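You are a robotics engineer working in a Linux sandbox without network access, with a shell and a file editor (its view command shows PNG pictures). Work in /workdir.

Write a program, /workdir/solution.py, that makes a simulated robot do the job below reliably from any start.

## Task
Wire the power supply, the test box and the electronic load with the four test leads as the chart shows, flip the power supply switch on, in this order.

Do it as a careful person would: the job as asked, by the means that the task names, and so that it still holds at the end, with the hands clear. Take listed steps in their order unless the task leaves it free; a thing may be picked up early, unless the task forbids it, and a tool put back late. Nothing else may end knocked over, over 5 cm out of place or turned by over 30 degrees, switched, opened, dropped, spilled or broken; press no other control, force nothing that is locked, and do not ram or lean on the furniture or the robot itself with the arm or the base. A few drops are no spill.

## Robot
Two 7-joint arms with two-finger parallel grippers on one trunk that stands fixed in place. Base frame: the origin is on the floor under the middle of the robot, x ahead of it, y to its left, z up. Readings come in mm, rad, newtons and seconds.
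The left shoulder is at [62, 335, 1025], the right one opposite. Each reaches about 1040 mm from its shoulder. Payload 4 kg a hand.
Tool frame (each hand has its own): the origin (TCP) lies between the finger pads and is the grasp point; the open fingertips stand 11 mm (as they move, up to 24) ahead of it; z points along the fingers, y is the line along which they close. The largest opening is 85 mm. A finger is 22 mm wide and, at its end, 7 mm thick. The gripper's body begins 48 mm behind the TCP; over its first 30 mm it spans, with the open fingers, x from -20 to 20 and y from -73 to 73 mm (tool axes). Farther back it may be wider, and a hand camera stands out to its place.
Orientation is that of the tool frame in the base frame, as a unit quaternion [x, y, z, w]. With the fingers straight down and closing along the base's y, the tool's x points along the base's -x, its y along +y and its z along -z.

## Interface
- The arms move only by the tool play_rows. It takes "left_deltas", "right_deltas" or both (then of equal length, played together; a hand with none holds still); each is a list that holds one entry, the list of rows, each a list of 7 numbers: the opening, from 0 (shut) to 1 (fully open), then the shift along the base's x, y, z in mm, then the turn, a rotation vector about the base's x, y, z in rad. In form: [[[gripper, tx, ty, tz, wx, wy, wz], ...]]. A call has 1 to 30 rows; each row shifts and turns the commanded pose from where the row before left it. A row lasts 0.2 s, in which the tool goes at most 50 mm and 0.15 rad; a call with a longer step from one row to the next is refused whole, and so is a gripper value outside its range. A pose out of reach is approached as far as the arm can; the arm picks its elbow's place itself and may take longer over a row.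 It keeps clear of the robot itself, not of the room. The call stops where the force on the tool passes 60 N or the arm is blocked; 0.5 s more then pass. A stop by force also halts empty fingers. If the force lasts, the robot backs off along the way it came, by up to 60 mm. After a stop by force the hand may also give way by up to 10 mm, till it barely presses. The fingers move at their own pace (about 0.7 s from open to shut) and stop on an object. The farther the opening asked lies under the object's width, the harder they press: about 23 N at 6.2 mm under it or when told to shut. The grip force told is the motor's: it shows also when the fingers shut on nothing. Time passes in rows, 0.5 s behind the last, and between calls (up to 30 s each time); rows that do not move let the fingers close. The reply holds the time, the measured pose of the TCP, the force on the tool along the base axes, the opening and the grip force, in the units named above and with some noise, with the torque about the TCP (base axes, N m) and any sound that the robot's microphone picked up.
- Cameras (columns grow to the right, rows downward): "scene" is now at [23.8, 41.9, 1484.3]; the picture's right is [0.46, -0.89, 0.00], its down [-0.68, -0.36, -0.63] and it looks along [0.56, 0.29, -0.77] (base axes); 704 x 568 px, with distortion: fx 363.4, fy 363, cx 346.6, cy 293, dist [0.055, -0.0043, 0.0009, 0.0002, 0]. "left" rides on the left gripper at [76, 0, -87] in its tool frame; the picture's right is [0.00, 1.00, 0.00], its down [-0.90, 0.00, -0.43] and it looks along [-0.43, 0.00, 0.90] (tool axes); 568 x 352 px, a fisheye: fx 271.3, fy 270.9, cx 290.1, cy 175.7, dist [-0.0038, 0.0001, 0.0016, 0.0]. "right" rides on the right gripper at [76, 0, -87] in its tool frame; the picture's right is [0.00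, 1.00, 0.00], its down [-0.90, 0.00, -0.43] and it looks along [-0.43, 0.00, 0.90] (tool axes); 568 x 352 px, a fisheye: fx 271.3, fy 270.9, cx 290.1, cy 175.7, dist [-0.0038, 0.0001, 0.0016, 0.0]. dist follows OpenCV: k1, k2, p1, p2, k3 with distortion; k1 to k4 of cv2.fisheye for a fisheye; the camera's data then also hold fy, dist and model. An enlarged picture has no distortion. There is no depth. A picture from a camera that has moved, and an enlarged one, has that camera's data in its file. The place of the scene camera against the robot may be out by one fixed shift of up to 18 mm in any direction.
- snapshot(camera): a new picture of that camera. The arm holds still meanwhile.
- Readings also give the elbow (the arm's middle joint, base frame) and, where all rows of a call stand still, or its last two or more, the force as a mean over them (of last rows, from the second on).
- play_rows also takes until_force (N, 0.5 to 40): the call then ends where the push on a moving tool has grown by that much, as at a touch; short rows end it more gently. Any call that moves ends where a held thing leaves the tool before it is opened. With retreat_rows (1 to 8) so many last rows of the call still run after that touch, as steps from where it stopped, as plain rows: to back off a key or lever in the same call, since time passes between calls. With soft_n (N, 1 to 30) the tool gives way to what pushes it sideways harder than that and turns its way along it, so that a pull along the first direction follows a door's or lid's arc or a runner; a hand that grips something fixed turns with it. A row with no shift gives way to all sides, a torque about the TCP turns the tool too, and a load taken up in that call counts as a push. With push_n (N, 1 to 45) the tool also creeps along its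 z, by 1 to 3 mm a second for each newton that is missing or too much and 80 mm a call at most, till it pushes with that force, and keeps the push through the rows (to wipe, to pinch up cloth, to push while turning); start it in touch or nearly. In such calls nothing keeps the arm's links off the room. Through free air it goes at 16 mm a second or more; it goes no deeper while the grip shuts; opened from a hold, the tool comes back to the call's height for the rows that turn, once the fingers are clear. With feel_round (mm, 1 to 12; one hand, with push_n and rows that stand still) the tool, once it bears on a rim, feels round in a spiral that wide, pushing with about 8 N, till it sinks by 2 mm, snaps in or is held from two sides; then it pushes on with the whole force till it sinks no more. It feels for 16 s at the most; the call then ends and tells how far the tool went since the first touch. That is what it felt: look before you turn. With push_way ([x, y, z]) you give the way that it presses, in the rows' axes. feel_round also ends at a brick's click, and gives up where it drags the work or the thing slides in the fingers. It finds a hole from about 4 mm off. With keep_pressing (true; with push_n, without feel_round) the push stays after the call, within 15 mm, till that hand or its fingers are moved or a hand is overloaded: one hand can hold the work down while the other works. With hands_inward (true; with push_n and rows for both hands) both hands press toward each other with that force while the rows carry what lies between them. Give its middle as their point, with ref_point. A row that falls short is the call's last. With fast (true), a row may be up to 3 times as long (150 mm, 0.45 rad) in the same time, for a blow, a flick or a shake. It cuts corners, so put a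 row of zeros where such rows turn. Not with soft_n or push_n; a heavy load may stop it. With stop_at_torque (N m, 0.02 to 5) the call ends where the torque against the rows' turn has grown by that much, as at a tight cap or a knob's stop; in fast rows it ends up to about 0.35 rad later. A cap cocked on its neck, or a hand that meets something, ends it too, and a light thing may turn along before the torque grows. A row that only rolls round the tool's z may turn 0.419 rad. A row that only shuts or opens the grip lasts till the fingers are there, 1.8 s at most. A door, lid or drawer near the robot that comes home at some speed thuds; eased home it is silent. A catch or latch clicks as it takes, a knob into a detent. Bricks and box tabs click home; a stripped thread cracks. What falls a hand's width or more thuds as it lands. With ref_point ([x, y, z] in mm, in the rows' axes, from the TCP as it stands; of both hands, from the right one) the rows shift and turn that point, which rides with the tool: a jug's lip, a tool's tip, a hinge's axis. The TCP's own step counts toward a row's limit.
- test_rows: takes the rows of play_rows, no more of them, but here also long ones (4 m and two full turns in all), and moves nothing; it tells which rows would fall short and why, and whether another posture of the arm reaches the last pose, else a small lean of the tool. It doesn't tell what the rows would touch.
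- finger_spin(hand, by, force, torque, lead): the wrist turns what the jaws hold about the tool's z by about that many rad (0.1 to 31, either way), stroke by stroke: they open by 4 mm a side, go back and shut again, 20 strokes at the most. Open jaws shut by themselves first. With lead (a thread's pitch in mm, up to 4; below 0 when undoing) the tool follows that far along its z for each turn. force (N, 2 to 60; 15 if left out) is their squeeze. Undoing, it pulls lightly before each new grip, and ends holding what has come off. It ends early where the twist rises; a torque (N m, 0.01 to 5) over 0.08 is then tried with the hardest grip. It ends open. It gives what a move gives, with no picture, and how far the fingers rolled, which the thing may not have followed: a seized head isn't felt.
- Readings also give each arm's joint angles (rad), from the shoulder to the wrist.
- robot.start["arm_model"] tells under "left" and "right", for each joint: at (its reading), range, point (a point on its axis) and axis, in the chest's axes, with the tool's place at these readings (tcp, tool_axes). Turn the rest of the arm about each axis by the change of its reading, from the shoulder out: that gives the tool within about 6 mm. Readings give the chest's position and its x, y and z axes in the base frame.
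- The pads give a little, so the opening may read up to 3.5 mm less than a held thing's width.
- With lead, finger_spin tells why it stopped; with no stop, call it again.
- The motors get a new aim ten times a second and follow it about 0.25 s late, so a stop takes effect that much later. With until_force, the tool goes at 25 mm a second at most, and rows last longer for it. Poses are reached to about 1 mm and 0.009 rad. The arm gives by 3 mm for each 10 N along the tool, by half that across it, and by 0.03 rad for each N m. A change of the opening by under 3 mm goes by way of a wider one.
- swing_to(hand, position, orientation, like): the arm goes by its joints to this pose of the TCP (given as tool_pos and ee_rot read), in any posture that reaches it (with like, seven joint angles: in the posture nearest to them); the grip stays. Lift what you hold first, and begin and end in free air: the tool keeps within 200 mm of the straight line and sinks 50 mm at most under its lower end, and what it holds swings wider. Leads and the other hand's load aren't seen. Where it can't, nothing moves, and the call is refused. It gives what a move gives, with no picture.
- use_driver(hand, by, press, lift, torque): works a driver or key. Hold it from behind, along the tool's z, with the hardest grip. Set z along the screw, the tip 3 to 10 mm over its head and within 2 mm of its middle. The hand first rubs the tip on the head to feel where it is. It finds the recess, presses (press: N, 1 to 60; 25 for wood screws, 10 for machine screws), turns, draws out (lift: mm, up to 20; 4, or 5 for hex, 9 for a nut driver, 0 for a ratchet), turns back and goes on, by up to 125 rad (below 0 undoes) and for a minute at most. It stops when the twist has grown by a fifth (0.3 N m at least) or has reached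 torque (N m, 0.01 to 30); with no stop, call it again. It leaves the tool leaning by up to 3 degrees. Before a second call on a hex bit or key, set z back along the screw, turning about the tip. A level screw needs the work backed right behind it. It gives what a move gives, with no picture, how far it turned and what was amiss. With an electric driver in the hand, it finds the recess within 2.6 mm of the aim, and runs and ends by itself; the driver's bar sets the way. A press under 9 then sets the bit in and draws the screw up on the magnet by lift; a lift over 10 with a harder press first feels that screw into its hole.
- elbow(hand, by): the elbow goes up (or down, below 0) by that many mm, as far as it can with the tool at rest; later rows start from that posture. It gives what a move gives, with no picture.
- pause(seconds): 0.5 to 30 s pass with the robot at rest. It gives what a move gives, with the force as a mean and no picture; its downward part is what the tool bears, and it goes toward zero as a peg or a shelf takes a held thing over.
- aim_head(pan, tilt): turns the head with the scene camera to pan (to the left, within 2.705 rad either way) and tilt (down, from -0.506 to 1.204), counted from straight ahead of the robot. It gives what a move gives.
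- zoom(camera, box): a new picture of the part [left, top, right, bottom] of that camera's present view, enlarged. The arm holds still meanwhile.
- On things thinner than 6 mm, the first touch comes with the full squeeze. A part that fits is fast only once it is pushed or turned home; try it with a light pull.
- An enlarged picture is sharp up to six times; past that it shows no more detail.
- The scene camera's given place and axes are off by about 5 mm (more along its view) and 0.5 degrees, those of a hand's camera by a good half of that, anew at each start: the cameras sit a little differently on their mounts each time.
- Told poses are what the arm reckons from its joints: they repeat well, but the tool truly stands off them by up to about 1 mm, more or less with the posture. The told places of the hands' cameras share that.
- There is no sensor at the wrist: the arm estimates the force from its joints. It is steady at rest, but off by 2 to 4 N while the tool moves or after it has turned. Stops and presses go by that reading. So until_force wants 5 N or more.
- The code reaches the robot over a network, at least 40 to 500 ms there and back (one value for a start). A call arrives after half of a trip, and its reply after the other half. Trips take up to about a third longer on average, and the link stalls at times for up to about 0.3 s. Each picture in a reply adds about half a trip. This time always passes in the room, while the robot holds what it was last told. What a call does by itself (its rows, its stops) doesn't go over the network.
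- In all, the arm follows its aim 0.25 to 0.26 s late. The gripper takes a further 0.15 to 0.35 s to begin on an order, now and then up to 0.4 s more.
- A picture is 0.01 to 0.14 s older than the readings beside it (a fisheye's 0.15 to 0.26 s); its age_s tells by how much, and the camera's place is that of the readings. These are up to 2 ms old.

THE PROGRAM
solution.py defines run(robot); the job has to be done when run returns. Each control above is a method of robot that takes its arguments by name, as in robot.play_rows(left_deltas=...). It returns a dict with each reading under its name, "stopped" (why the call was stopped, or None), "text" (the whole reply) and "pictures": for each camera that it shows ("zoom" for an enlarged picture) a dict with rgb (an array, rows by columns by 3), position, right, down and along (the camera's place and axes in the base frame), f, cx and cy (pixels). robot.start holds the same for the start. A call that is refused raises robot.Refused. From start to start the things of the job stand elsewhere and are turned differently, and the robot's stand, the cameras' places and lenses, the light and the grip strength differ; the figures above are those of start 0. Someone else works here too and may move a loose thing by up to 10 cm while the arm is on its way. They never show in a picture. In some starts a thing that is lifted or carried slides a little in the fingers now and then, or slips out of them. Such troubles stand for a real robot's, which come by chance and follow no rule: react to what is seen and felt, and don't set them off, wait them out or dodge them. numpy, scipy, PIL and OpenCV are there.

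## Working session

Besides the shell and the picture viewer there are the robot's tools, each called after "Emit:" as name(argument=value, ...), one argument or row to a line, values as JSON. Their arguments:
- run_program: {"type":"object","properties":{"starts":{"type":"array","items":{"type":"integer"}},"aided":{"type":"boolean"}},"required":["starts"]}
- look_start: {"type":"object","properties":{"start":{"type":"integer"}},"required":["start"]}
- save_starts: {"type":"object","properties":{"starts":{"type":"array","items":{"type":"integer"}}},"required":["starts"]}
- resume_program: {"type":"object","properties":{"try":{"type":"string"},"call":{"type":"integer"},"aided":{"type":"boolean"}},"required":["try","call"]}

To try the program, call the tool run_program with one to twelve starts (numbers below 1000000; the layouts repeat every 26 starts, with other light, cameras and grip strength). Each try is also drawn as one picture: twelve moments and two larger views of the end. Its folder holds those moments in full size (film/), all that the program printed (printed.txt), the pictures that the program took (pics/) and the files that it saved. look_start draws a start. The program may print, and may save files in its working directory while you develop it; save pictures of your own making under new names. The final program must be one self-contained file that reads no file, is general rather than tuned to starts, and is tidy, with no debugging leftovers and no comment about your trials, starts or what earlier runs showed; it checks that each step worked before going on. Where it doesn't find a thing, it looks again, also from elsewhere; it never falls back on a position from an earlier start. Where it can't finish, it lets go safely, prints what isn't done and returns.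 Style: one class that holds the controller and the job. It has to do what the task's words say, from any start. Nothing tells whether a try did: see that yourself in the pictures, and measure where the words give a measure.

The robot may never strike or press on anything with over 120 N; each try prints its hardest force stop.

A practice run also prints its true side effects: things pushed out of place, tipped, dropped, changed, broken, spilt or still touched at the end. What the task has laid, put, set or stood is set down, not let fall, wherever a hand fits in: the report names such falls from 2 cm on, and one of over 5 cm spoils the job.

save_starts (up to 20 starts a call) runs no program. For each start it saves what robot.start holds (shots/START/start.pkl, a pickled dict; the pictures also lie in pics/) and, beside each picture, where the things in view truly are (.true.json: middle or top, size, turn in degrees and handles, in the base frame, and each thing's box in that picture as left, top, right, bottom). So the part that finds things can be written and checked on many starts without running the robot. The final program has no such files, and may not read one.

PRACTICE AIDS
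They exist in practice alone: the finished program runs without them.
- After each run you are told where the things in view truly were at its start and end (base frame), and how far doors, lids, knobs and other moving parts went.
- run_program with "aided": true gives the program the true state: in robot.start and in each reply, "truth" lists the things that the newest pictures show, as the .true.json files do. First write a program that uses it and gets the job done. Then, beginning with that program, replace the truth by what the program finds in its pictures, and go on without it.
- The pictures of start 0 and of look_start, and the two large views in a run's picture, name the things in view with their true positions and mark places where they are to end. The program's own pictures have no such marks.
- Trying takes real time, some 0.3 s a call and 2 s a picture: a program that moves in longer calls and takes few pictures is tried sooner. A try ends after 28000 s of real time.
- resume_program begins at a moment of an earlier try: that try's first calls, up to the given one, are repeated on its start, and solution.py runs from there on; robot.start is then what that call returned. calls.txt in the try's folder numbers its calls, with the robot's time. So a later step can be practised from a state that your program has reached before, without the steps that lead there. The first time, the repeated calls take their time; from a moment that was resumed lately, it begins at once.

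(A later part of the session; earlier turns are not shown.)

```bash
cd /workdir && cat src/p0_head.py
```

```text
"""Wire the power supply, the test box and the electronic load as the chart shows, then switch the supply on.

Lengths are in mm and angles in rad, in the robot's base frame. A plug's pose is the middle of its barrel's
front face and the way its pin points. A panel's pose is its leftmost socket and the heading into the panel.
"""
import contextlib
import functools
import itertools
from types import SimpleNamespace

import cv2
import numpy as np
from scipy.optimize import least_squares
from scipy.spatial.transform import Rotation

UP = np.array([0.0, 0.0, 1.0])
SIDE = {"left": 1, "right": -1}

# The ten sockets from left to right, as on the chart: instrument, place along its panel, red or not, label.
SOCKETS = [("supply", 0, True, "+"), ("supply", 40, False, "-"),
           ("box", 0, True, "IN+"), ("box", 34, False, "IN-"), ("box", 68, True, "A+"),
           ("box", 102, False, "A-"), ("box", 136, True, "B+"), ("box", 170, False, "B-"),
           ("load", 0, False, "-"), ("load", 40, True, "+")]
HOUSINGS = {"supply": (-54, 82, 104), "box": (-23, 193, 122), "load": (-42, 94, 104)}  # from, to, height
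FRONTS = {"supply": 104, "box": 70, "load": 104}  # heights of the light front panels
SOCKET_HEIGHT, SOCKET_RADIUS, SOCKET_RELIEF = 42.0, 8.5, 2.0
LEANS = {1: 0.24, 2: -0.24, 7: 0.24, 9: 0.24}  # socket: the lean that keeps the hand off a knob or a neighbour
ROCKER = -34.0           # the rocker's pivot along the supply's panel
PIN, BARREL, BOOT, PLUG_RADIUS = 16.0, 28.0, 10.0, 6.4
CABLE, CABLE_LENGTH = 4.0, 328.0

TILT = np.radians(20)    # the fingers slant forward so that the hand stays off the panels
HOLD = np.array([23.0, 0.0, -20.2])  # from the TCP to a held plug's front: ahead, to the left, up
FINGER_CORNER = np.array([-11.0, 0.0, 24.0])  # the shut fingertips' leading corner, in the tool's axes
FINGER_DROP = 26.5       # from the TCP down to the slanted fingers' lowest corner
FULL_OPENING, NARROW_OPENING, CABLE_OPENING = 85.0, 22.0, 14.0
FINGER_EDGE = 0.1        # a hand camera sees the gripper beyond this slope below its middle
FREE_WRIST = [-1.2, 0.5, -1.4, 2.0, -2.4, -0.85, -0.6]  # joint angles that leave the last joint room to turn
GIVE = 0.55              # of the arm, in mm for each newton along a plug
RELIEF = 0.2             # how far the hand yields sideways while it pushes, in mm for each newton
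SAFE_PUSH = {"supply": 17.0, "box": 14.5, "load": 17.0}  # newtons that leave an instrument in its place
WORK_MARGIN, WORK_DEPTH = 100.0, 290.0  # plugs are looked for up to so far beside and in front of the instruments
STANDOFF = PIN + 24      # from a panel to a held plug's front, for aiming
CARRY_OUT = 85.0         # the same while the plug is carried along the panels


class Failed(Exception):
    """A step did not work."""


def unit(v):
    return v / np.linalg.norm(v, axis=-1, keepdims=True)


def wrap(angle):
    return (angle + np.pi) % (2 * np.pi) - np.pi


def level_axes(yaw):
    """Columns: ahead, to the left and up, for a heading."""
    return Rotation.from_euler("z", yaw).as_matrix()


def tool_axes(yaw, tilt, lean=0.0):
    """Fingers down and slanted toward the heading, the camera behind them, the wrist leaned to the left."""
    return Rotation.from_euler("ZXY", [yaw, -lean, -tilt]).as_matrix() @ np.diag([-1.0, 1.0, -1.0])


def panel_point(panel, along, out=0.0, up=0.0):
    """The point so far to the right of a panel's first socket, in front of it and above it."""
    return panel.origin + level_axes(panel.yaw) @ np.array([-out, -along, up])


def make_view(picture):
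    u, _, vt = np.linalg.svd(np.array([picture[k] for k in ("right", "down", "along")], float).T)
    return SimpleNamespace(rgb=np.asarray(picture["rgb"], np.float32), place=np.array(picture["position"], float),
                           axes=u @ vt, focal=np.array([picture["f"], picture.get("fy", picture["f"])]),
                           centre=np.array([picture["cx"], picture["cy"]]), model=picture.get("model"),
                           dist=np.array(picture.get("dist", []), float))


def placed(view, origin, axes):
    """A view whose camera's pose is given in a frame with that origin and these axes."""
    return SimpleNamespace(**{**vars(view), "place": origin + axes @ view.place, "axes": axes @ view.axes})


def remounted(view, error):
    """A view with its camera shifted and turned, in its own axes, by the error of its mount."""
    return SimpleNamespace(**{**vars(view), "place": view.place + view.axes @ error[:3],
                              "axes": view.axes @ Rotation.from_rotvec(error[3:]).as_matrix()})


def scale_at(view, point):
    """Pixels for each mm, at a point in a view."""
    offset = point - view.place
    return view.focal[0] / (np.linalg.norm(offset) if view.model == "fisheye" else offset @ view.axes[:, 2])


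def project(view, points):
    """Pixels of points in a view."""
    q = (np.asarray(points, float) - view.place) @ view.axes
    if view.model == "fisheye":
        radius = np.linalg.norm(q[..., :2], axis=-1, keepdims=True) + 1e-9
        t = np.arctan2(radius, q[..., 2:])
        flat = q[..., :2] / radius * t * (1 + sum(k * t ** (2 * i + 2) for i, k in enumerate(view.dist)))
    else:
        flat = q[..., :2] / np.maximum(q[..., 2:], 1e-3)
    return flat * view.focal + view.centre


def rays(view, pixels):
    """Unit directions through pixels of a view."""
    flat = (np.asarray(pixels, float) - view.centre) / view.focal
    if view.model == "fisheye":
        flat = cv2.fisheye.undistortPoints(flat.reshape(-1, 1, 2), np.eye(3), view.dist).reshape(flat.shape)
    return unit(np.concatenate([flat, np.ones_like(flat[..., :1])], -1) @ view.axes.T)


def on_plane(view, pixels, point, normal):
    d = rays(view, pixels)
    return view.place + d * (((point - view.place) @ normal) / (d @ normal))[..., None]


def pick(image, pixels):
    """Values of an image at an array of pixels; nan outside it."""
    pixels = np.asarray(pixels, np.float32)
    grid = pixels.reshape(-1, pixels.shape[-2], 2)
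    values = cv2.remap(image, grid, None, cv2.INTER_LINEAR, borderValue=(np.nan,) * 4)
    return values.reshape(pixels.shape[:-1] + image.shape[2:])


def disc(diameter):
    return cv2.getStructuringElement(cv2.MORPH_ELLIPSE, (int(diameter) | 1,) * 2)


def find_dots(view, size):
    """Round red or black marks on a light ground, about size pixels across; also the view's ink (1 = ground)."""
    image = cv2.GaussianBlur(view.rgb, (0, 0), 0.6)
    ground = cv2.morphologyEx(image, cv2.MORPH_CLOSE, np.ones((int(1.7 * size) | 1,) * 2, np.uint8))
    ink = (image + 1) / (ground + 1)
    dots = []
    for level in (0.55, 0.45, 0.65):
        mask = (ink.min(2) < level).astype(np.uint8)
        _, labels, stats, _ = cv2.connectedComponentsWithStats(1 - mask, connectivity=4)
        mask[stats[labels, cv2.CC_STAT_AREA] < 0.2 * size ** 2] = 1
        mask = cv2.morphologyEx(mask, cv2.MORPH_OPEN, disc(0.3 * size))
        for outline in cv2.findContours(mask, cv2.RETR_LIST, cv2.CHAIN_APPROX_NONE)[0]:
            if len(outline) < 14:
                continue
            centre, (short, long), turn = cv2.fitEllipse(outline)
            fill = cv2.contourArea(outline) / (np.pi * short * long / 4 + 1e-6)
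            if not (0.4 * size < long < 1.6 * size and short > 0.35 * long and fill > 0.9):
                continue
            if any(np.linalg.norm(d.pixel - centre) < long / 2 for d in dots):
                continue
            a = np.linspace(0, 2 * np.pi, 16, endpoint=False)
            rim = np.c_[(short + 1) * np.cos(a), (long + 1) * np.sin(a)] / 2 @ level_axes(np.radians(turn))[:2, :2].T
            inner, face, outer = (np.median(pick(ink, centre + k * rim), 0) for k in (0.08, 0.65, 1.4))
            if face[1] < 0.55 and outer.min() > 0.7:
                dots.append(SimpleNamespace(pixel=np.array(centre), size=long, red=face[0] > 1.8 * face[1] + 0.05,
                                            hollow=inner[0] < 0.75 * face[0]))
    return dots, ink


def find_rows(view, dots):
    """All runs of six evenly spaced dots on a line that go red, black, red, black, red, black."""
    if len(dots) < 6:
        return []
    q = rays(view, [d.pixel for d in dots]) @ view.axes
    flat = q[:, :2] / q[:, 2:] * view.focal
    red = np.array([d.red for d in dots])
    rows = []
    for first, second in itertools.product(np.flatnonzero(red), np.flatnonzero(~red)):
        row = [first, second]
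        if not 1.1 < np.linalg.norm(dots[first].pixel - dots[second].pixel) / dots[first].size < 3.2:
            continue
        while len(row) < 6:
            step = flat[row[-1]] - flat[row[-2]]
            off = (flat - flat[row[-1]] - step) @ np.array([step, [-step[1], step[0]]]).T / (step @ step)
            miss = np.hypot(off[:, 0] / 0.3, off[:, 1] / 0.1) + (red == red[row[-1]])
            if miss.min() >= 1:
                break
            row.append(miss.argmin())
        if len(row) == 6:
            rows.append([dots[i] for i in row])
    return rows


def find_panels(view, size):
    """The poses of those instruments whose sockets a view shows; the test box has to be among them."""
    dots, _ = find_dots(view, size)
    rows = [r for r in find_rows(view, dots) if sum(d.hollow for d in r[::2]) >= 2]
    if len(rows) != 1:
        return {}
    pixels = np.array([d.pixel for d in rows[0]])
    places = [s[1] for s in SOCKETS if s[0] == "box"]
    ends = on_plane(view, pixels[[0, -1]], view.place - UP, UP) - view.place
    ends *= places[-1] / np.linalg.norm(ends[1] - ends[0])

    def pose(x):
        return SimpleNamespace(origin=x[:3], yaw=x[3])

    fit = least_squares(lambda x: (project(view, [panel_point(pose(x), a) for a in places]) - pixels).ravel(),
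                        [*(view.place + ends[0]), np.arctan2(*(ends[1] - ends[0])[1::-1]) + np.pi / 2])
    if np.abs(fit.fun).max() > 0.15 * size:
        return {}
    panels = {"box": pose(fit.x)}
    spots = on_plane(view, [d.pixel for d in dots], fit.x[:3], UP)
    for i, j in itertools.permutations(range(len(dots)), 2):
        step = spots[j] - spots[i]
        yaw = np.arctan2(step[1], step[0]) + np.pi / 2
        deep, left, _ = (spots[i] - fit.x[:3]) @ level_axes(fit.x[3])
        if abs(np.linalg.norm(step) - 40) > 4 or abs(wrap(yaw - fit.x[3])) > 0.5 or abs(deep) > 100:
            continue
        if 70 < left < 300 and dots[i].red and dots[i].hollow and not dots[j].red:
            panels["supply"] = pose(np.r_[spots[i], yaw])
        if 200 < -left < 430 and dots[j].red and dots[j].hollow and not dots[i].red:
            panels["load"] = pose(np.r_[spots[i], yaw])
    return panels


def read_chart(view, size):
    """The wiring that the chart in a view shows, as colour -> its two sockets; None if it is not readable."""
    dots, ink = find_dots(view, size)
    inks = {"red": (0.9, 0.2, 0.2), "yellow": (0.95, 0.8, 0.2), "blue": (0.2, 0.4, 0.9), "black": (0.2, 0.2, 0.2),
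            None: (0.95, 0.95, 0.95)}
    for row in find_rows(view, dots):
        step = (row[-1].pixel - row[0].pixel) / 5
        frame = np.array([step, [-step[1], step[0]]])
        spots = [(d.pixel - row[0].pixel) @ frame.T / (step @ step) for d in dots]
        line = sorted((i for i, s in enumerate(spots) if abs(s[1]) < 0.2 and -5 < s[0] < 10), key=lambda i: spots[i][0])
        if [dots[i].red for i in line] != [s[2] for s in SOCKETS]:
            continue
        wiring = {}
        for socket, i in enumerate(line):
            paths = np.linspace(0.5, 1.3, 15)[:, None] * np.c_[np.linspace(-0.4, 0.4, 33), np.ones(33)][:, None]
            seen = np.nan_to_num(np.median(pick(ink, dots[i].pixel + paths @ frame), 1), nan=1.0)
            darkest = seen[seen.min(1).argmin()]
            colour = min(inks, key=lambda c: np.linalg.norm(darkest - inks[c]))
            if colour:
                wiring.setdefault(colour, []).append(socket)
        if len(wiring) == 4 and all(len(ends) == 2 for ends in wiring.values()):
            return wiring
    return None


def socket_pixel(view, middle, yaw, share):
    """The exact pixel of a socket near middle, from its disc's rim; None unless that share of the rim is seen."""
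    a = np.linspace(0, 2 * np.pi, 60, endpoint=False)
    spokes, radii = np.c_[np.cos(a), np.sin(a)], np.arange(5.0, 11.6, 0.1)
    across = np.array([-level_axes(yaw)[:, 1], UP])
    for _ in range(3):
        pale = pick(view.rgb, project(view, middle + (spokes[:, None] * radii[:, None]) @ across))[..., 1:].min(-1)
        dark, light = pale[:, :12].mean(1), np.max(pale[:, 30:], 1)
        rise = pale > ((dark + light) / 2)[:, None]
        good = (light > 1.6 * dark) & (light > 0.6 * np.nanmax([0, *light])) & ~rise[:, 0]
        if good.mean() < 0.6 * share:
            return None
        rim = spokes[good] * radii[rise[good].argmax(1)][:, None]
        fit = least_squares(lambda x: np.r_[np.linalg.norm(rim - x[:2], axis=1) - x[2], x[2] - SOCKET_RADIUS],
                            [0, 0, SOCKET_RADIUS], loss="cauchy", f_scale=0.2)
        middle = middle + fit.x[:2] @ across
    if (np.abs(fit.fun) < 0.4).sum() < share * len(a) or abs(fit.x[2] - SOCKET_RADIUS) > 1:
        return None
    return project(view, middle)


def socket_point(panels, socket, out=0.0, up=0.0):
    return panel_point(panels[SOCKETS[socket][0]], SOCKETS[socket][1], out, up)


def sight_sockets(view, panels):
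    """Socket -> its exact pixel, for those sockets that a view shows near their expected places."""
    middle = on_plane(view, np.array(view.rgb.shape[1::-1]) / 2, panels["box"].origin, UP)
    size = 2 * SOCKET_RADIUS * scale_at(view, middle)
    dots, pixels = find_dots(view, size)[0], {}
    for socket, (instrument, _, red, _) in enumerate(SOCKETS):
        expected = socket_point(panels, socket)
        for dot in dots:
            if dot.red == red and np.linalg.norm(dot.pixel - project(view, expected)) < 0.9 * size:
                near = on_plane(view, dot.pixel, expected, view.axes[:, 2])
                pixel = socket_pixel(view, near, panels[instrument].yaw, 0.6)
                if pixel is not None:
                    pixels[socket] = pixel
    return pixels


def find_front(view, instrument, panel):
    """The pose, near a panel's last known one, at which the outline of its light front fits a view, and how well."""
    (first, last, _), height = HOUSINGS[instrument], FRONTS[instrument]
    light = np.log(cv2.GaussianBlur(view.rgb, (0, 0), 1.0)[..., 0] + 25)
    corners = np.array([[first, 0], [last, 0], [last, height], [first, height]]) - [0, SOCKET_HEIGHT]
    outline = np.linspace(corners, np.roll(corners, -1, 0), 14)[1:-1]

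    def lightness(poses, inset):
        along, up = (outline + inset * np.array([[0, 1], [-1, 0], [0, -1], [1, 0]])).reshape(-1, 2).T
        x, y, yaw = poses.T[..., None]
        points = np.broadcast_arrays(x + along * np.sin(yaw), y - along * np.cos(yaw), panel.origin[2] + up)
        return pick(light, project(view, np.stack(points, -1)))

    best = np.r_[panel.origin[:2], panel.yaw]
    for size, count, inset in ((7, 15, 5), (2.5, 4, 3), (1, 3, 1.8), (0.4, 3, 1.2)):
        poses = best + np.array(list(itertools.product(range(-count, count + 1), repeat=3))) * size * [1, 1, 0.005]
        scores = np.nan_to_num(np.tanh((lightness(poses, inset) - lightness(poses, -inset)) / 0.25)).mean(1)
        best = poses[scores.argmax()]
    origin = np.r_[best[:2], panel.origin[2]] - SOCKET_RELIEF * level_axes(best[2])[:, 0]
    return SimpleNamespace(origin=origin, yaw=best[2]), scores.max()


def calibrate(sightings, panels, height, height_doubt):
    """The panels' poses and the mount's error that fit (view, socket, pixel) sightings best, and the misfit."""
    names = list(panels)

    def poses(x):
        return {name: SimpleNamespace(origin=panels[name].origin * [1, 1, 0] + [*(x[7:9] + p[:2]), x[6]],
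                                      yaw=panels[name].yaw + p[2]) for name, p in zip(names, x[9:].reshape(-1, 3))}

    def misfits(x):
        points = [socket_point(poses(x), socket) for _, socket, _ in sightings]
        return np.ravel([(project(remounted(view, x[:6]), point) - pixel) / scale_at(view, point)
                         for (view, _, pixel), point in zip(sightings, points)])

    guess = np.r_[np.zeros(6), height, np.zeros(2 + 3 * len(names))]
    doubt = np.r_[[4] * 3, [0.008] * 3, height_doubt, [30] * 2, [5, 5, 0.015] * len(names)]
    x = least_squares(lambda x: np.r_[misfits(x) / 0.3, (x - guess) / doubt], guess, loss="soft_l1", x_scale=doubt).x
    return poses(x), x[:6], np.sqrt(np.mean(misfits(x) ** 2))
```

```bash
cd /workdir && cat src/p1_plug.py
```

```text
def map_table(view, centre, yaw, half, panels, seated):
    """A view of the table as a map of 1 mm a pixel: rows run ahead, columns to the left; with the leads' masks."""
    ahead, left = np.mgrid[-half:half + 1, -half:half + 1]
    points = centre + np.dstack([ahead, left, 0 * ahead]) @ level_axes(yaw).T
    pixels = project(view, points)
    image = pick(cv2.GaussianBlur(view.rgb, (0, 0), 0.35 * scale_at(view, centre)), pixels)
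    usable = np.isfinite(image[..., 0]) & (pixels[..., 1] < view.centre[1] + FINGER_EDGE * view.focal[1])
    for name, panel in panels.items():
        first, last, _ = HOUSINGS[name]
        deep, left, _ = np.moveaxis((points - panel.origin) @ level_axes(panel.yaw), -1, 0)
        usable &= (deep < -3) | (-left < first - 25) | (-left > last + 25)
        usable &= (name != "supply" or -left > first - WORK_MARGIN) & (name != "load" or -left < last + WORK_MARGIN)
        usable &= deep > -WORK_DEPTH
    boots = {}
    for socket in seated:
        ends = project(view, [socket_point(panels, socket, out) for out in (0, BARREL, BARREL + BOOT)])
        front, back, boots[socket] = on_plane(view, ends, centre, UP)
        for spot in np.linspace(front, back, 6):
            usable &= np.linalg.norm(points - spot, axis=-1) > 11
    return SimpleNamespace(corner=points[0, 0], yaw=yaw, eye=view.place, usable=usable, boots=boots,
                           heading=panels["box"].yaw, masks=colour_masks(image, usable))


def to_map(ground, points):
    """Columns and rows of points on a map."""
    return ((points - ground.corner) @ level_axes(ground.yaw))[..., 1::-1]


def from_map(ground, places):
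    """Points at rows and columns of a map."""
    return ground.corner + places @ level_axes(ground.yaw)[:, :2].T


def colour_masks(image, usable):
    """How much each place of a map looks like each lead, from 0 to 1, judged against the mat."""
    mat = np.median(image[usable], 0) if usable.any() else np.zeros(3)
    red, green, blue = np.moveaxis(np.log((np.nan_to_num(image) + 6) / (mat + 6)), -1, 0)
    shade = np.where(usable, green, 0.0).astype(np.float32)
    shade -= cv2.morphologyEx(cv2.GaussianBlur(shade, (0, 0), 1.5), cv2.MORPH_CLOSE, disc(25))

    def ramp(value, low, high):
        return np.clip((value - low) / (high - low), 0, 1)

    masks = {"red": ramp(red - green, 0.65, 1.0), "blue": ramp(blue - green, 0.25, 0.5),
             "yellow": ramp(green - blue, 0.3, 0.7)}
    fringe = cv2.dilate(np.maximum.reduce(list(masks.values())), disc(5)) * ramp(red, -0.45, -0.25)
    dark = cv2.morphologyEx(ramp(-shade, 0.05, 0.2), cv2.MORPH_CLOSE, disc(7))  # both closed over a barrel's gleam
    grey = cv2.morphologyEx(ramp(red - green - 0.2 * shade, 0.12, 0.24), cv2.MORPH_CLOSE, disc(5))
    masks["black"] = np.minimum(grey, dark) * (1 - fringe)
    return {colour: (mask * usable).astype(np.float32) for colour, mask in masks.items()}


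def patch(back, front, inner, outer):
    """Points (along, across) that fill a strip on both sides of a plug's axis."""
    along, across = np.meshgrid(np.linspace(back, front, 10), np.linspace(inner, outer, 4))
    return np.c_[np.tile(along.ravel(), 2), np.r_[across.ravel(), -across.ravel()]]


def find_plugs(masks, colour):
    """Plugs of a colour on a ground map of 1 mm a pixel, as (score, row, column, turn), the best first."""
    own = masks[colour]
    hidden = np.maximum.reduce([m for c, m in masks.items() if c != colour])
    soft = cv2.GaussianBlur(np.dstack([own, hidden]), (0, 0), 0.8)
    parts = [(patch(-BARREL + 1, -1, 0.7, 5.3), 0.8), (patch(-BARREL - BOOT - 8, -BARREL - 2, 0.2, 1.4), 0.2),
             (patch(-BARREL - 3, 2, 7.7, 10), -0.4), (patch(2.5, 9, 0.5, 5), -0.3),
             (patch(-BARREL - BOOT, -BARREL - 3, 5, 7), -0.2)]
    shape = np.vstack([p for p, _ in parts]) + [BARREL / 2, 0]
    weights = np.concatenate([np.full(len(p), w / len(p)) for p, w in parts])

    def rate(poses):
        cos, sin = np.cos(poses[:, 2:]), np.sin(poses[:, 2:])
        rows = poses[:, :1] + shape[:, 0] * cos - shape[:, 1] * sin
        columns = poses[:, 1:2] + shape[:, 0] * sin + shape[:, 1] * cos
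        seen = np.nan_to_num(pick(soft, np.stack([columns, rows], -1)))
        return seen[..., 0] @ weights + 0.6 * seen[..., 1] @ np.maximum(weights, 0)

    thick = cv2.GaussianBlur(own, (0, 0), 5)
    found = []
    for _ in range(14):
        row, column = np.unravel_index(thick.argmax(), thick.shape)
        if thick[row, column] < 0.42:
            break
        cv2.circle(thick, (int(column), int(row)), 14, 0, -1)
        poses = np.array(list(itertools.product(row + np.arange(-9, 10, 3), column + np.arange(-9, 10, 3),
                                                np.arange(-np.pi, np.pi, np.pi / 18))))
        best = poses[rate(poses).argmax()]
        for size in (1.5, 0.7, 0.3):
            poses = best + np.array(list(itertools.product(range(-2, 3), repeat=3))) * size * [1, 1, 0.04]
            scores = rate(poses)
            best = poses[scores.argmax()]
        found.append((scores.max(), *best))
    plugs = []
    for score, row, column, turn in sorted(found, reverse=True):
        if score > 0.66 and all(np.hypot(row - r, column - c) > 12.5 for _, r, c, _ in plugs):
            plugs.append((score, row, column, turn))
    return [(s, r + BARREL / 2 * np.cos(t), c + BARREL / 2 * np.sin(t), t) for s, r, c, t in plugs]


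def draw_line(ground, image, points, value, width):
    cv2.polylines(image, [np.round(to_map(ground, points)).astype(np.int32)], False, value, width)


def trace_cable(ground, ridge, start, yaw, count):
    """So many points 4 mm apart along the smoothest ridge on a map, from a start and a heading on."""
    ridge = cv2.GaussianBlur(ridge, (0, 0), 1.5)
    bends = np.radians([-18, -9, -3, 0, 3, 9, 18])
    paths, turns, scores = np.array([[to_map(ground, start)[::-1]]]), np.array([yaw - ground.yaw]), np.zeros(1)
    for _ in range(count):
        paths, turns = np.repeat(paths, len(bends), 0), (turns[:, None] + bends).ravel()
        ends = paths[:, -1] + 4 * np.c_[np.cos(turns), np.sin(turns)]
        scores = (scores[:, None] - 4 * bends ** 2).ravel() + np.nan_to_num(pick(ridge, ends[:, ::-1]))
        order = np.argsort(-scores)
        keep = order[np.sort(np.unique(np.round(np.c_[ends, 10 * turns])[order], axis=0, return_index=True)[1])][:200]
        paths, turns, scores = np.hstack([paths, ends[:, None]])[keep], turns[keep], scores[keep]
    return from_map(ground, paths[0])


def lying_plugs(ground, colour, sockets):
    """A lead's loose plugs on a map, each with its cable, the leads that crowd it and a map of the room round it."""
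    ridge = np.maximum(ground.masks[colour], 0.5 * np.maximum.reduce(list(ground.masks.values())))
    for socket in ground.boots.keys() & sockets:
        hanging = trace_cable(ground, ridge, ground.boots[socket], ground.heading + np.pi, 26)
        draw_line(ground, ridge, hanging, 0.2, 6)
    solid = {c: cv2.morphologyEx((mask > 0.5).astype(np.uint8), cv2.MORPH_OPEN, disc(3))
             for c, mask in ground.masks.items()}
    zone = np.array([[along, across, 0] for along in np.arange(-BARREL - 4, PIN + 2) for across in range(-20, 21)
                     if along < 0 or abs(across) < 9])
    plugs = []
    for score, row, column, turn in find_plugs(ground.masks, colour):
        front, axes = from_map(ground, np.array([row, column])), level_axes(ground.yaw + turn)
        way = axes[:, 0]
        outline = to_map(ground, front + patch(-BARREL - 5, 5, 0, 8) @ axes[:, :2].T)
        if np.nan_to_num(pick(ground.usable.astype(np.float32), outline)).mean() < 0.9:
            continue
        cable = trace_cable(ground, ridge, front - (BARREL + 4) * way, ground.yaw + turn + np.pi, 40)
        others = {c: mask.copy() for c, mask in solid.items()}
        draw_line(ground, others[colour], cable, 0, 9)
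        draw_line(ground, others[colour], np.array([front, cable[0]]), 0, 17)
        draw_line(ground, others["black"], np.array([front - 8 * way, cable[0]]), 0, 23)  # its shadow
        draw_line(ground, others["black"], np.array([front, front + PIN * way]), 0, 7)  # its pin
        clutter = {c: np.nansum(pick(mask.astype(np.float32), to_map(ground, front + zone @ axes.T))) / CABLE
                   for c, mask in others.items()}
        line = to_map(ground, np.linspace(cable[:-1], cable[1:], 4))
        hidden = pick(ground.masks[colour], line) < 0.2
        under = {c for c, mask in ground.masks.items() if np.any(hidden & (pick(mask, line) > 0.8))}
        free = np.pad(ground.usable & (sum(others.values()) == 0), 1).astype(np.uint8)
        sight = front - ground.eye
        front += way * 0.6 * PLUG_RADIUS * (sight @ way) / sight[2]  # a slanting view stretches the barrel
        plugs.append(SimpleNamespace(colour=colour, score=score, front=front, middle=front - BARREL / 2 * way, way=way,
                                     yaw=ground.yaw + turn, cable=cable, clutter=clutter, under=under, ground=ground,
                                     seated=False, room=cv2.distanceTransform(free, cv2.DIST_L2, 5)[1:-1, 1:-1]))
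    return plugs


def room_at(plug, points):
    """How far points are from all that lies round a plug and its cable."""
    return np.nan_to_num(pick(plug.room, to_map(plug.ground, points)))


def plug_edges(view, front, way):
    """Pixels and normals of the edges that a camera behind and above a plug sees."""
    toward = view.place - front
    toward = unit(toward - way * (toward @ way))
    side = np.cross(way, toward)

    def arc(at, radius, start, end, count):
        a = np.radians(np.linspace(start, end, count))[:, None]
        return front + way * at + radius * (np.cos(a) * toward + np.sin(a) * side)

    tip = front + way * (PIN - 1.5)
    beyond = unit(np.cross(side, view.place - tip))
    beyond *= np.sign(beyond @ way)
    a, k = np.radians(np.linspace(-45, 45, 12))[:, None], np.linspace(0.2, 0.9, 8)[:, None]
    pin_shows = (tip - front - PLUG_RADIUS * toward) @ beyond > -1.2
    curves = [tip + 1.55 * (np.cos(a) * beyond + np.sin(a) * side) if pin_shows else arc(0, PLUG_RADIUS, -18, 18, 12),
              arc(1 - BARREL, PLUG_RADIUS, -65, 65, 12), arc(-BARREL, PLUG_RADIUS - 0.95, -65, 65, 12),
              arc(-BARREL, 3.95, -65, 65, 12), arc(-BARREL - BOOT, 2.76, -65, 65, 10)]
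    for sign in (1, -1):
        curves += [arc(0, PLUG_RADIUS, 22 * sign, 62 * sign, 10),
                   arc(1 - BARREL, PLUG_RADIUS, 92 * sign, 128 * sign, 8),
                   front - way * (BARREL + BOOT * k) + sign * side * (3.95 - 1.19 * k)]
    pixels = [project(view, c) for c in curves]
    tangents = unit(np.vstack([np.gradient(p, axis=0) for p in pixels]))
    return np.vstack(pixels), np.c_[-tangents[:, 1], tangents[:, 0]]


def edge_meter(view):
    """A function that tells from 0 to 1 how much of an edge the view has at pixels, across their normals."""
    image = np.log(cv2.GaussianBlur(view.rgb, (0, 0), 1.2) + 25)

    def strength(pixels, normals):
        step = np.linalg.norm(pick(image, pixels + 1.5 * normals) - pick(image, pixels - 1.5 * normals), axis=-1)
        return np.nan_to_num(step / (step + 0.12))

    return strength


def fit_plug(view, front, axes):
    """Where a plug truly is that should be at front and point along the first of axes: (front, way, quality)."""
    strength, size = edge_meter(view), np.array(view.rgb.shape[1::-1])
    grip = front - axes[:, 0] * 14

    def pose(x):
        way = axes @ Rotation.from_euler("zy", [x[3], -x[4]]).apply([1.0, 0, 0])
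        return grip + axes @ x[:3] + way * 14, way

    everywhere = np.dstack(np.meshgrid(*map(np.arange, size)))
    wide, high = (int(k * scale_at(view, grip)) for k in (2.5, 9))
    maps = [np.pad(strength(everywhere, np.array([np.cos(a), np.sin(a)])), ((high,), (wide,)))
            for a in np.arange(8) * np.pi / 8]

    def slide(x):
        pixels, normals = plug_edges(view, *pose(x))
        pixels = np.clip(np.round(pixels), 0, size - 1).astype(int)
        ways = np.round(np.arctan2(normals[:, 1], normals[:, 0]) / np.pi * 8).astype(int) % 8
        scores = np.mean([maps[k][v:v + 2 * high + 1, u:u + 2 * wide + 1] for (u, v), k in zip(pixels, ways)], 0)
        down, across = np.unravel_index(scores.argmax(), scores.shape)
        at = grip + axes @ x[:3]
        moved = on_plane(view, project(view, at) + [across - wide, down - high], at, view.axes[:, 2])
        return scores.max(), np.r_[(moved - grip) @ axes, x[3:]]

    def settle(x):
        for reach in (4, 3, 2):
            pixels, normals = plug_edges(view, *pose(x))
            offsets = np.arange(-reach, reach + 0.1, 0.25)
            found = strength(pixels + offsets[:, None, None] * normals, normals)
            best = (found * np.exp(-0.15 * (offsets[:, None] / reach) ** 2)).argmax(0)
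            targets, weights = pixels + offsets[best][:, None] * normals, found.max(0)
            x = least_squares(lambda x: np.r_[((plug_edges(view, *pose(x))[0] - targets) * normals).sum(1) * weights,
                                              x / [10, 10, 10, 0.05, 1]],
                              x, loss="soft_l1", f_scale=0.4, x_scale=[1, 1, 1, 0.03, 0.03], max_nfev=8).x
        return strength(*plug_edges(view, *pose(x))).mean(), x

    sight = unit(grip - view.place) @ axes
    starts = [slide(np.r_[sight * depth, 0, pitch])
              for depth in np.arange(-9, 10, 3) for pitch in np.radians(np.arange(-22, 25, 2))]
    quality, x = max((settle(x) for _, x in sorted(starts, key=lambda s: -s[0])[:4]), key=lambda s: s[0])
    return (*pose(x), quality)


def plug_in_socket(view, socket, yaw):
    """How far a plug stands out of a socket, and how sure it is that one is there."""
    strength, axes = edge_meter(view), level_axes(yaw)
    sight = unit(socket - view.place)
    shifts = np.arange(-2, 2.1, 0.1)[:, None, None] * scale_at(view, socket) * np.array([1, 0])
    best = (0.0, 0.0)
    for gap, depth, sag in itertools.product(np.arange(-2, PIN - 2, 0.2), (-3, 0, 3), (0, 0.04, 0.08)):
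        way = axes @ unit(np.array([1, 0, sag]))
        pixels, normals = plug_edges(view, socket + depth * sight - gap * way, way)
        best = max(best, (strength(pixels[12:] + shifts, normals[12:]).mean(1).max(), gap))
    return best[::-1]
```

```bash
cd /workdir && sed -n 1,360p src/p2_job.py
```

```text
WELL_HELD = SimpleNamespace(front=HOLD @ tool_axes(0, TILT), way=tool_axes(0, TILT)[0])  # in the tool's axes


def hand_points(opening):
    """Points that fill the gripper, in the tool's axes."""
    depths, thick = [-100, -78, -50, -30, -14, 23], [40, 20, 20, 18, 11, 11]
    wide = [40, 68, 68, opening / 2 + 35, opening / 2 + 14, opening / 2 + 7]
    return np.array([[i * np.interp(z, depths, thick), j * np.interp(z, depths, wide), z]
                     for z in np.linspace(-100, 23, 25) for i in (-1, 0, 1) for j in np.linspace(-1, 1, 9)])


def clear_of(panels, seated, points, margin):
    """Whether all points stay out of the instruments' housings, and out of and from under the seated plugs."""
    blocks = [(name, first, last, 0, height - SOCKET_HEIGHT) for name, (first, last, height) in HOUSINGS.items()]
    blocks += [(SOCKETS[s][0], SOCKETS[s][1] - PLUG_RADIUS, SOCKETS[s][1] + PLUG_RADIUS, BARREL + BOOT, PLUG_RADIUS)
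               for s in seated]
    for name, first, last, out, top in blocks:
        deep, left, up = ((points - panels[name].origin) @ level_axes(panels[name].yaw)).T
        if np.any((first - margin < -left) & (-left < last + margin) & (deep > -out - margin) & (up < top + margin)):
            return False
    return True


def lead_course(ends, before=None):
    """A lead from its left plug to its right one: an elastic U that rubs on the mat as it leaves its course before."""
    count = 28
    link = (CABLE_LENGTH - 8 * sum(end.seated for end in ends)) / count
    lengths = np.r_[BARREL + BOOT, [link] * count, BARREL + BOOT]
    relaxed = np.pi * np.clip((np.arange(count + 2) - (count + 1) / 2) * link / 150 + 0.5, 0, 1)
    yaws = ends[0].yaw + np.array([0, wrap(ends[1].yaw - ends[0].yaw)])
    firm = [100 if end.seated else 3 for end in ends]

    def laid(turns):
        links = lengths[:, None] * np.c_[np.cos(turns + relaxed), np.sin(turns + relaxed)]
        return SimpleNamespace(turns=turns, points=ends[0].front[:2] - np.cumsum(np.r_[[[0, 0]], links], 0))

    def strain(turns):
        points = laid(turns).points
        rubbing = 0.005 * (points - before.points)[5:-5].ravel() if before else []
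        return np.r_[14 * np.diff(turns), points[-1] - ends[1].front[:2], (turns[[0, -1]] - yaws) * firm, rubbing]

    return laid(least_squares(strain, before.turns if before else np.linspace(*yaws, count + 2), ftol=1e-5).x)


def plan_moves(plugs, wiring, seated, panels):
    """Pairs (plug, socket) that leave each lead untwisted, in the order in which the fewest plugs get covered."""
    ahead, loose = level_axes(panels["box"].yaw)[:, 0], {}
    for colour in {plug.colour for plug in plugs}:
        own = [plug for plug in plugs if plug.colour == colour]
        way = unit(sum(plug.way for plug in own) + 0.5 * ahead)
        own.sort(key=lambda plug: plug.front @ np.cross(way, UP))
        loose.update(zip([socket for socket in wiring[colour] if socket not in seated], own))
    whole = [colour for colour, ends in wiring.items() if {*ends} & {*loose} and {*ends} <= seated | {*loose}]

    def plugged(socket, out):
        return SimpleNamespace(front=socket_point(panels, socket, out), yaw=panels[SOCKETS[socket][0]].yaw, seated=True)

    @functools.cache
    def course(colour, done):
        ends = {s: plugged(s, 0) if s in seated or s in done else loose[s] for s in wiring[colour]}
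        if not done:
            return lead_course([*ends.values()])
        carried = {**ends, done[-1]: plugged(done[-1], CARRY_OUT)}
        return lead_course([*ends.values()], lead_course([*carried.values()], course(colour, done[:-1])))

    def risk(socket, done):
        plug, moved = loose[socket], {loose[s].colour for s in done}
        courses = {colour: course(colour, tuple(s for s in done if s in wiring[colour])).points
                   for colour in whole if moved & {colour, plug.colour}}
        front, way, crowd = plug.front[:2], plug.way[:2], 0.0
        if plug.colour in courses:
            own = courses[plug.colour][::1 if socket == wiring[plug.colour][0] else -1]
            way, courses[plug.colour] = unit(own[0] - own[1]), own[8:]
        body = front - np.linspace(-8, BARREL, 5)[:, None] * way
        for points in courses.values():
            gap = np.linalg.norm(np.linspace(points[:-1], points[1:], 4).reshape(-1, 1, 2) - body, axis=2).min()
            crowd += 1 / (1 + np.exp(min((gap - 20) / 5, 20)))
        crowd += sum(min(1.0, length / 5) for colour, length in plug.clutter.items() if colour not in moved)
        above = set().union(*(p.under for p in plugs if p.colour == plug.colour))
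        dragged = any(loose[s].colour in above for s in loose if s not in done)
        askew = np.arccos(np.clip(way @ ahead[:2], -1, 1))
        backward = 1 / (1 + np.exp((1.5 - askew) / 0.15))
        tethered = plug.colour in moved or not seated.isdisjoint(wiring[plug.colour])
        return (crowd + plug.awkward) * (1 + 0.3 * tethered) + 2 * (dragged + backward) + 0.1 * askew

    def cost(order):
        return sum(risk(socket, order[:number]) * (1 - 0.1 * number) for number, socket in enumerate(order))

    return [(loose[socket], socket) for socket in min(itertools.permutations(loose), key=cost)]


class WiringJob:
    """Controls the robot and does the job, with one hand at a time."""

    def __init__(self, robot):
        self.robot = robot
        self.now = robot.start
        self.hand = "left"
        self.openings = {hand: self.now[hand + "_grip_width"] for hand in SIDE}
        self.cameras = {name: make_view(picture) for name, picture in robot.start["pictures"].items()}
        for hand in SIDE:
            position, axes = self.pose(hand)
            self.cameras[hand] = placed(self.cameras[hand], -position @ axes, axes.T)  # kept in the tool's frame
        self.mounts = {name: np.zeros(6) for name in self.cameras}
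        self.surveys, self.surveyed = {}, set()
        self.panels, self.wiring = {}, {}
        self.heading = self.now["head pan, tilt"][0]
        self.seated = set()
        self.last_seen = {}
        self.snapped = self.in_doubt = False
        self.put_back = None

    # Readings and motion

    def pose(self, hand=None):
        hand = hand or self.hand
        return np.array(self.now[hand + "_tool_pos"]), Rotation.from_quat(self.now[hand + "_ee_rot"]).as_matrix()

    def force(self):
        return np.array(self.now[self.hand + "_force"])

    def width(self):
        return self.now[self.hand + "_grip_width"]

    def play(self, rows, **options):
        self.now = self.robot.play_rows(**{self.hand + "_deltas": [rows]}, **options)
        sounds = "".join(line for line in self.now["text"].splitlines() if line.startswith("heard"))
        self.snapped |= "snap" in sounds
        self.in_doubt |= "pop" in sounds

    def step(self, shift, turn=np.zeros(3), pace=40.0, **options):
        """Shifts and turns the hand's aim evenly; tells whether the move ran to its end."""
        count = int(np.ceil(max(np.linalg.norm(shift) / pace, np.linalg.norm(turn) / 0.12, 1e-3)))
        grip = min(self.openings[self.hand] / FULL_OPENING, 1.0)
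        rows = [[grip, *(np.r_[shift, turn] / count).tolist()]] * count + [[grip] + [0.0] * 6]
        for first in range(0, len(rows), 30):
            self.play(rows[first:first + 30], **options)
            if self.now["stopped"]:
                return False
        return True

    def reach(self, position, axes=None, **options):
        here, turned = self.pose()
        turn = np.zeros(3) if axes is None else Rotation.from_matrix(axes @ turned.T).as_rotvec()
        return self.step(position - here, turn, **options)

    def move(self, position, axes=None, roughly=False, **options):
        """Takes the hand to a pose through free air or, if roughly will do, as near to it as the arm gets."""
        for _ in range(2):
            if not self.reach(position, axes, **options):
                raise Failed(f"the {self.hand} arm was stopped: {self.now['stopped']}")
            here, turned = self.pose()
            askew = 0 if axes is None else Rotation.from_matrix(axes @ turned.T).magnitude()
            if roughly or np.linalg.norm(here - position) < 3 and askew < 0.03:
                return
        raise Failed(f"the {self.hand} hand cannot get to {np.round(position)}")

    def grip(self, opening):
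        """Opens or shuts the fingers and waits for them."""
        self.openings[self.hand] = opening
        self.play([[opening / FULL_OPENING] + [0.0] * 6] * 5)

    def rise(self, height, pace=30, **options):
        """Lifts the hand straight up to at least that height over the sockets; tells whether it was not stopped."""
        lack = self.panels["box"].origin[2] + height - self.pose()[0][2] if self.panels else 0
        return lack < 2 or self.step(lack * UP, pace=pace, **options)

    def shoulder(self, hand):
        return np.array(self.now["chest position"]) + self.robot.start["arm_model"][hand]["point"][1]

    def park(self):
        """Takes the hand up and aside, out of the other hand's way and the head's view."""
        self.rise(130)
        place = self.shoulder(self.hand) + level_axes(self.heading + SIDE[self.hand] * 0.26) @ [340, 0, 10]
        self.reach(place, tool_axes(self.heading, TILT) if self.hand in self.surveys else None, pace=45)

    def free_wrist(self):
        """Keeps the wrist bent the way in which the hand can turn a quarter turn to either side."""
        orientation = Rotation.from_matrix(tool_axes(self.heading, TILT)).as_quat().tolist()
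        for ahead in range(0, 160, 20):
            if self.now[self.hand + "_joint angles"][5] < 0:
                return
            self.park()
            place = self.pose()[0] + level_axes(self.heading) @ [ahead, 0, 0]
            with contextlib.suppress(self.robot.Refused):
                self.now = self.robot.swing_to(hand=self.hand, position=place.tolist(), orientation=orientation,
                                               like=FREE_WRIST)

    # Pictures

    def zoom(self, camera, pixel, half):
        """An enlarged view of so many pixels around a pixel."""
        size = np.array(self.cameras[camera].rgb.shape[1::-1])
        half = np.minimum(half, size.min() / 2)
        pixel = np.clip(pixel, half, size - half)
        reply = self.robot.zoom(camera=camera, box=[int(v) for v in np.r_[pixel - half, pixel + half]])
        return make_view(reply["pictures"]["zoom"])

    def look(self, point, half, raw=False):
        """The hand camera's enlarged view of so many mm around a point, once the arm has come to rest."""
        self.now = self.robot.pause(seconds=0.5)
        camera = remounted(placed(self.cameras[self.hand], *self.pose()), self.mounts[self.hand])
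        view = self.zoom(self.hand, project(camera, point), half * scale_at(camera, point))
        return view if raw else remounted(view, self.mounts[self.hand])

    def face(self, point, distance, yaw, tilt, slope=-0.16):
        """Takes the hand's camera to that distance from a point, with the point clear of the fingers."""
        axes, camera = tool_axes(yaw, tilt), self.cameras[self.hand]
        self.free_wrist()
        self.rise(70)
        sight = camera.axes @ unit(np.array([0, slope, 1]))
        self.move(point - axes @ (camera.place + distance * sight), axes, roughly=True)

    # Finding the instruments and reading the chart

    def find_bench(self):
        """Finds the instruments and reads the chart with the head's camera."""
        pan, tilt = self.now["head pan, tilt"]
        for turn, nod in ((0, 0), (0, -0.25), (0.4, 0), (-0.4, 0), (0.9, -0.1), (-0.9, -0.1)):
            if turn or nod:
                self.now = self.robot.aim_head(pan=pan + turn, tilt=tilt + nod)
            scene = make_view(self.robot.snapshot(camera="scene")["pictures"]["scene"])
            if not self.panels:
                self.find_instruments(scene)
            if self.panels and not self.wiring:
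                self.find_wiring(scene)
            if self.wiring:
                self.heading = self.panels["box"].yaw
                return
        raise Failed("the chart cannot be read" if self.panels else "the instruments are not to be seen")

    def find_instruments(self, scene):
        half = 0.42 * scene.focal[0]
        for offset in ((0, 0), (-1, 0), (1, 0), (0, -1), (0, 1)):
            view = self.zoom("scene", scene.centre + half * np.array(offset), half)
            panels = find_panels(view, 2 * SOCKET_RADIUS * view.focal[0] / 950)
            if panels:
                middle = panel_point(panels["box"], 85)
                view = self.zoom("scene", project(scene, middle), 260 * scale_at(scene, middle))
                panels = {**panels, **find_panels(view, 2 * SOCKET_RADIUS * scale_at(view, middle))}
            if len(panels) == len(HOUSINGS):
                self.panels = panels
                return

    def find_wiring(self, scene):
        middle = panel_point(self.panels["box"], 85, out=-200, up=210)
        for half in (240, 320):
            view = self.zoom("scene", project(scene, middle), half * scale_at(scene, middle))
            for diameter in (17, 13, 22):
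                self.wiring = read_chart(view, diameter * scale_at(view, middle)) or {}
                if self.wiring:
                    return

    def find_box(self):
        """Corrects the head's rough measure of the instruments with the hand's camera."""
        middle = panel_point(self.panels["box"], 85)
        for distance, tilt in ((290, TILT), (250, 1.5 * TILT), (330, 1.5 * TILT)):
            self.face(middle, distance, self.heading, tilt)
            view = self.look(middle, 150)
            found = find_panels(view, 2 * SOCKET_RADIUS * scale_at(view, middle))
            if found:
                offset = found["box"].origin - self.panels["box"].origin
                self.panels = {name: SimpleNamespace(origin=panel.origin + offset, yaw=panel.yaw)
                               for name, panel in self.panels.items()}
                return
        raise Failed("the hand's camera does not find the test box")

    def find_again(self, instrument):
        """Looks for the front of an instrument whose sockets are not where they were."""
        for distance, half in ((340, 230), (290, 160)):
            panel = self.panels[instrument]
            middle = panel_point(panel, np.mean(HOUSINGS[instrument][:2]))
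            self.face(middle, distance, self.heading, TILT, slope=-0.26)
            found, quality = find_front(self.look(middle, half), instrument, panel)
            if quality > 0.5 and np.linalg.norm(found.origin - panel.origin) + 100 * abs(found.yaw - panel.yaw) > 4:
                self.panels[instrument] = found

    def feel_height(self, instrument):
        """The height of the sockets, from a light touch on an instrument's lid."""
        panel, lid = self.panels[instrument], HOUSINGS[instrument][2] - SOCKET_HEIGHT
        self.openings[self.hand] = NARROW_OPENING
        self.rise(lid + FINGER_DROP + 30)
        self.move(panel_point(panel, 20, out=-25, up=lid + FINGER_DROP + 30), tool_axes(panel.yaw, TILT))
        self.step(-16 * UP, pace=10)
        if self.step(-28 * UP, pace=2, until_force=6):
            raise Failed(f"the lid of the {instrument} is not where it was seen")
        height = self.pose()[0][2] - FINGER_DROP - lid
        self.step(30 * UP)
        return height

    def survey(self, instrument):
        """Calibrates the hand's camera on the sockets of an instrument and the test box, and measures these."""
        if not self.surveys:
            self.find_box()
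        near = [socket_point(self.panels, s) for s, socket in enumerate(SOCKETS) if socket[0] == instrument]
        middle = (np.mean(near, 0) + panel_point(self.panels["box"], 85)) / 2
        sightings = []
        for number, (yaw, tilt) in enumerate(np.radians([(0, 8), (35, 22), (0, 33), (-35, 22), (-15, 15), (15, 28)])):
            self.face(middle, 245, self.heading + yaw, tilt)
            view = self.look(middle, 135, raw=True)
            pixels = sight_sockets(remounted(view, self.mounts[self.hand]), self.panels)
            sightings += [(view, socket, pixel) for socket, pixel in pixels.items()]
            counts = [sum(SOCKETS[s][0] == name for _, s, _ in sightings) for name in (instrument, "box")]
            if number >= 3 and min(counts) >= 4:
                break
        if min(counts) >= 2:
            self.panels = calibrate(sightings, self.panels, middle[2], 30)[0]
            panels, mount, misfit = calibrate(sightings, self.panels, self.feel_height(instrument), 0.1)
            if misfit < 0.8:
                self.panels = self.surveys[self.hand] = panels
                self.mounts[self.hand] = mount
                self.surveyed.add((self.hand, instrument))
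                return
        self.find_again(instrument)
        self.find_again("box")
        raise Failed(f"the sockets of the {instrument} and the test box cannot be measured")

    def take_over(self, instrument):
        """Makes the hand that is nearest to an instrument the working one."""
        hand = min(SIDE, key=lambda h: np.linalg.norm(self.shoulder(h) - self.panels[instrument].origin))
        if hand != self.hand:
            self.park()
            self.hand = hand
        self.panels = self.surveys.get(hand, self.panels)

    # Finding and picking up plugs

    def on_table(self, point):
        """The point's place at the height of a lying plug's axis."""
        return np.r_[point[:2], self.panels["box"].origin[2] - SOCKET_HEIGHT + PLUG_RADIUS]

    def fits(self, place, yaw, tilt, margin=0.0):
        """Whether the hand can be turned to a heading, and finds room at a place."""
        points = place + hand_points(NARROW_OPENING) @ tool_axes(yaw, tilt).T
        return abs(wrap(yaw - self.heading)) < 1.75 and clear_of(self.panels, self.seated, points, margin)

    def see_plugs(self, centre, yaw, half, colours):
        """The loose plugs of these colours that the hand's camera sees on the table around centre."""
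        ground = map_table(self.look(centre, 1.05 * half), centre, yaw, half, self.panels, self.seated)
        plugs = [plug for colour in colours for plug in lying_plugs(ground, colour, self.wiring[colour])]
        for plug in plugs:
            plug.awkward = not self.fits(plug.front - level_axes(plug.yaw) @ HOLD, plug.yaw, TILT)
            plug.free = not plug.awkward and sum(plug.clutter.values()) < 5
        return plugs

    def see_from_above(self, place, colours):
        centre = self.on_table(place)
        self.face(centre, 360, self.heading, 0.0, slope=-0.26)
        return self.see_plugs(centre, self.heading, 165, colours)

    def find_loose_plugs(self, sockets):
        """Looks down on the table, from several places if need be, for the plugs that these sockets lack."""
        wanted = list(sockets.values())
        home = np.mean([socket_point(self.panels, s, out=130) for s in sockets], 0)
        known = [p.middle for colour in set(wanted) for p in self.last_seen.get(colour, [])]
        places = [np.mean(known, 0)] if known else []
        places += [home + level_axes(self.heading) @ [ahead, left, 0] for ahead, left in
                   ((0, 0), (0, -170), (0, 170), (-130, 0), (-130, -170), (-130, 170))]
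```

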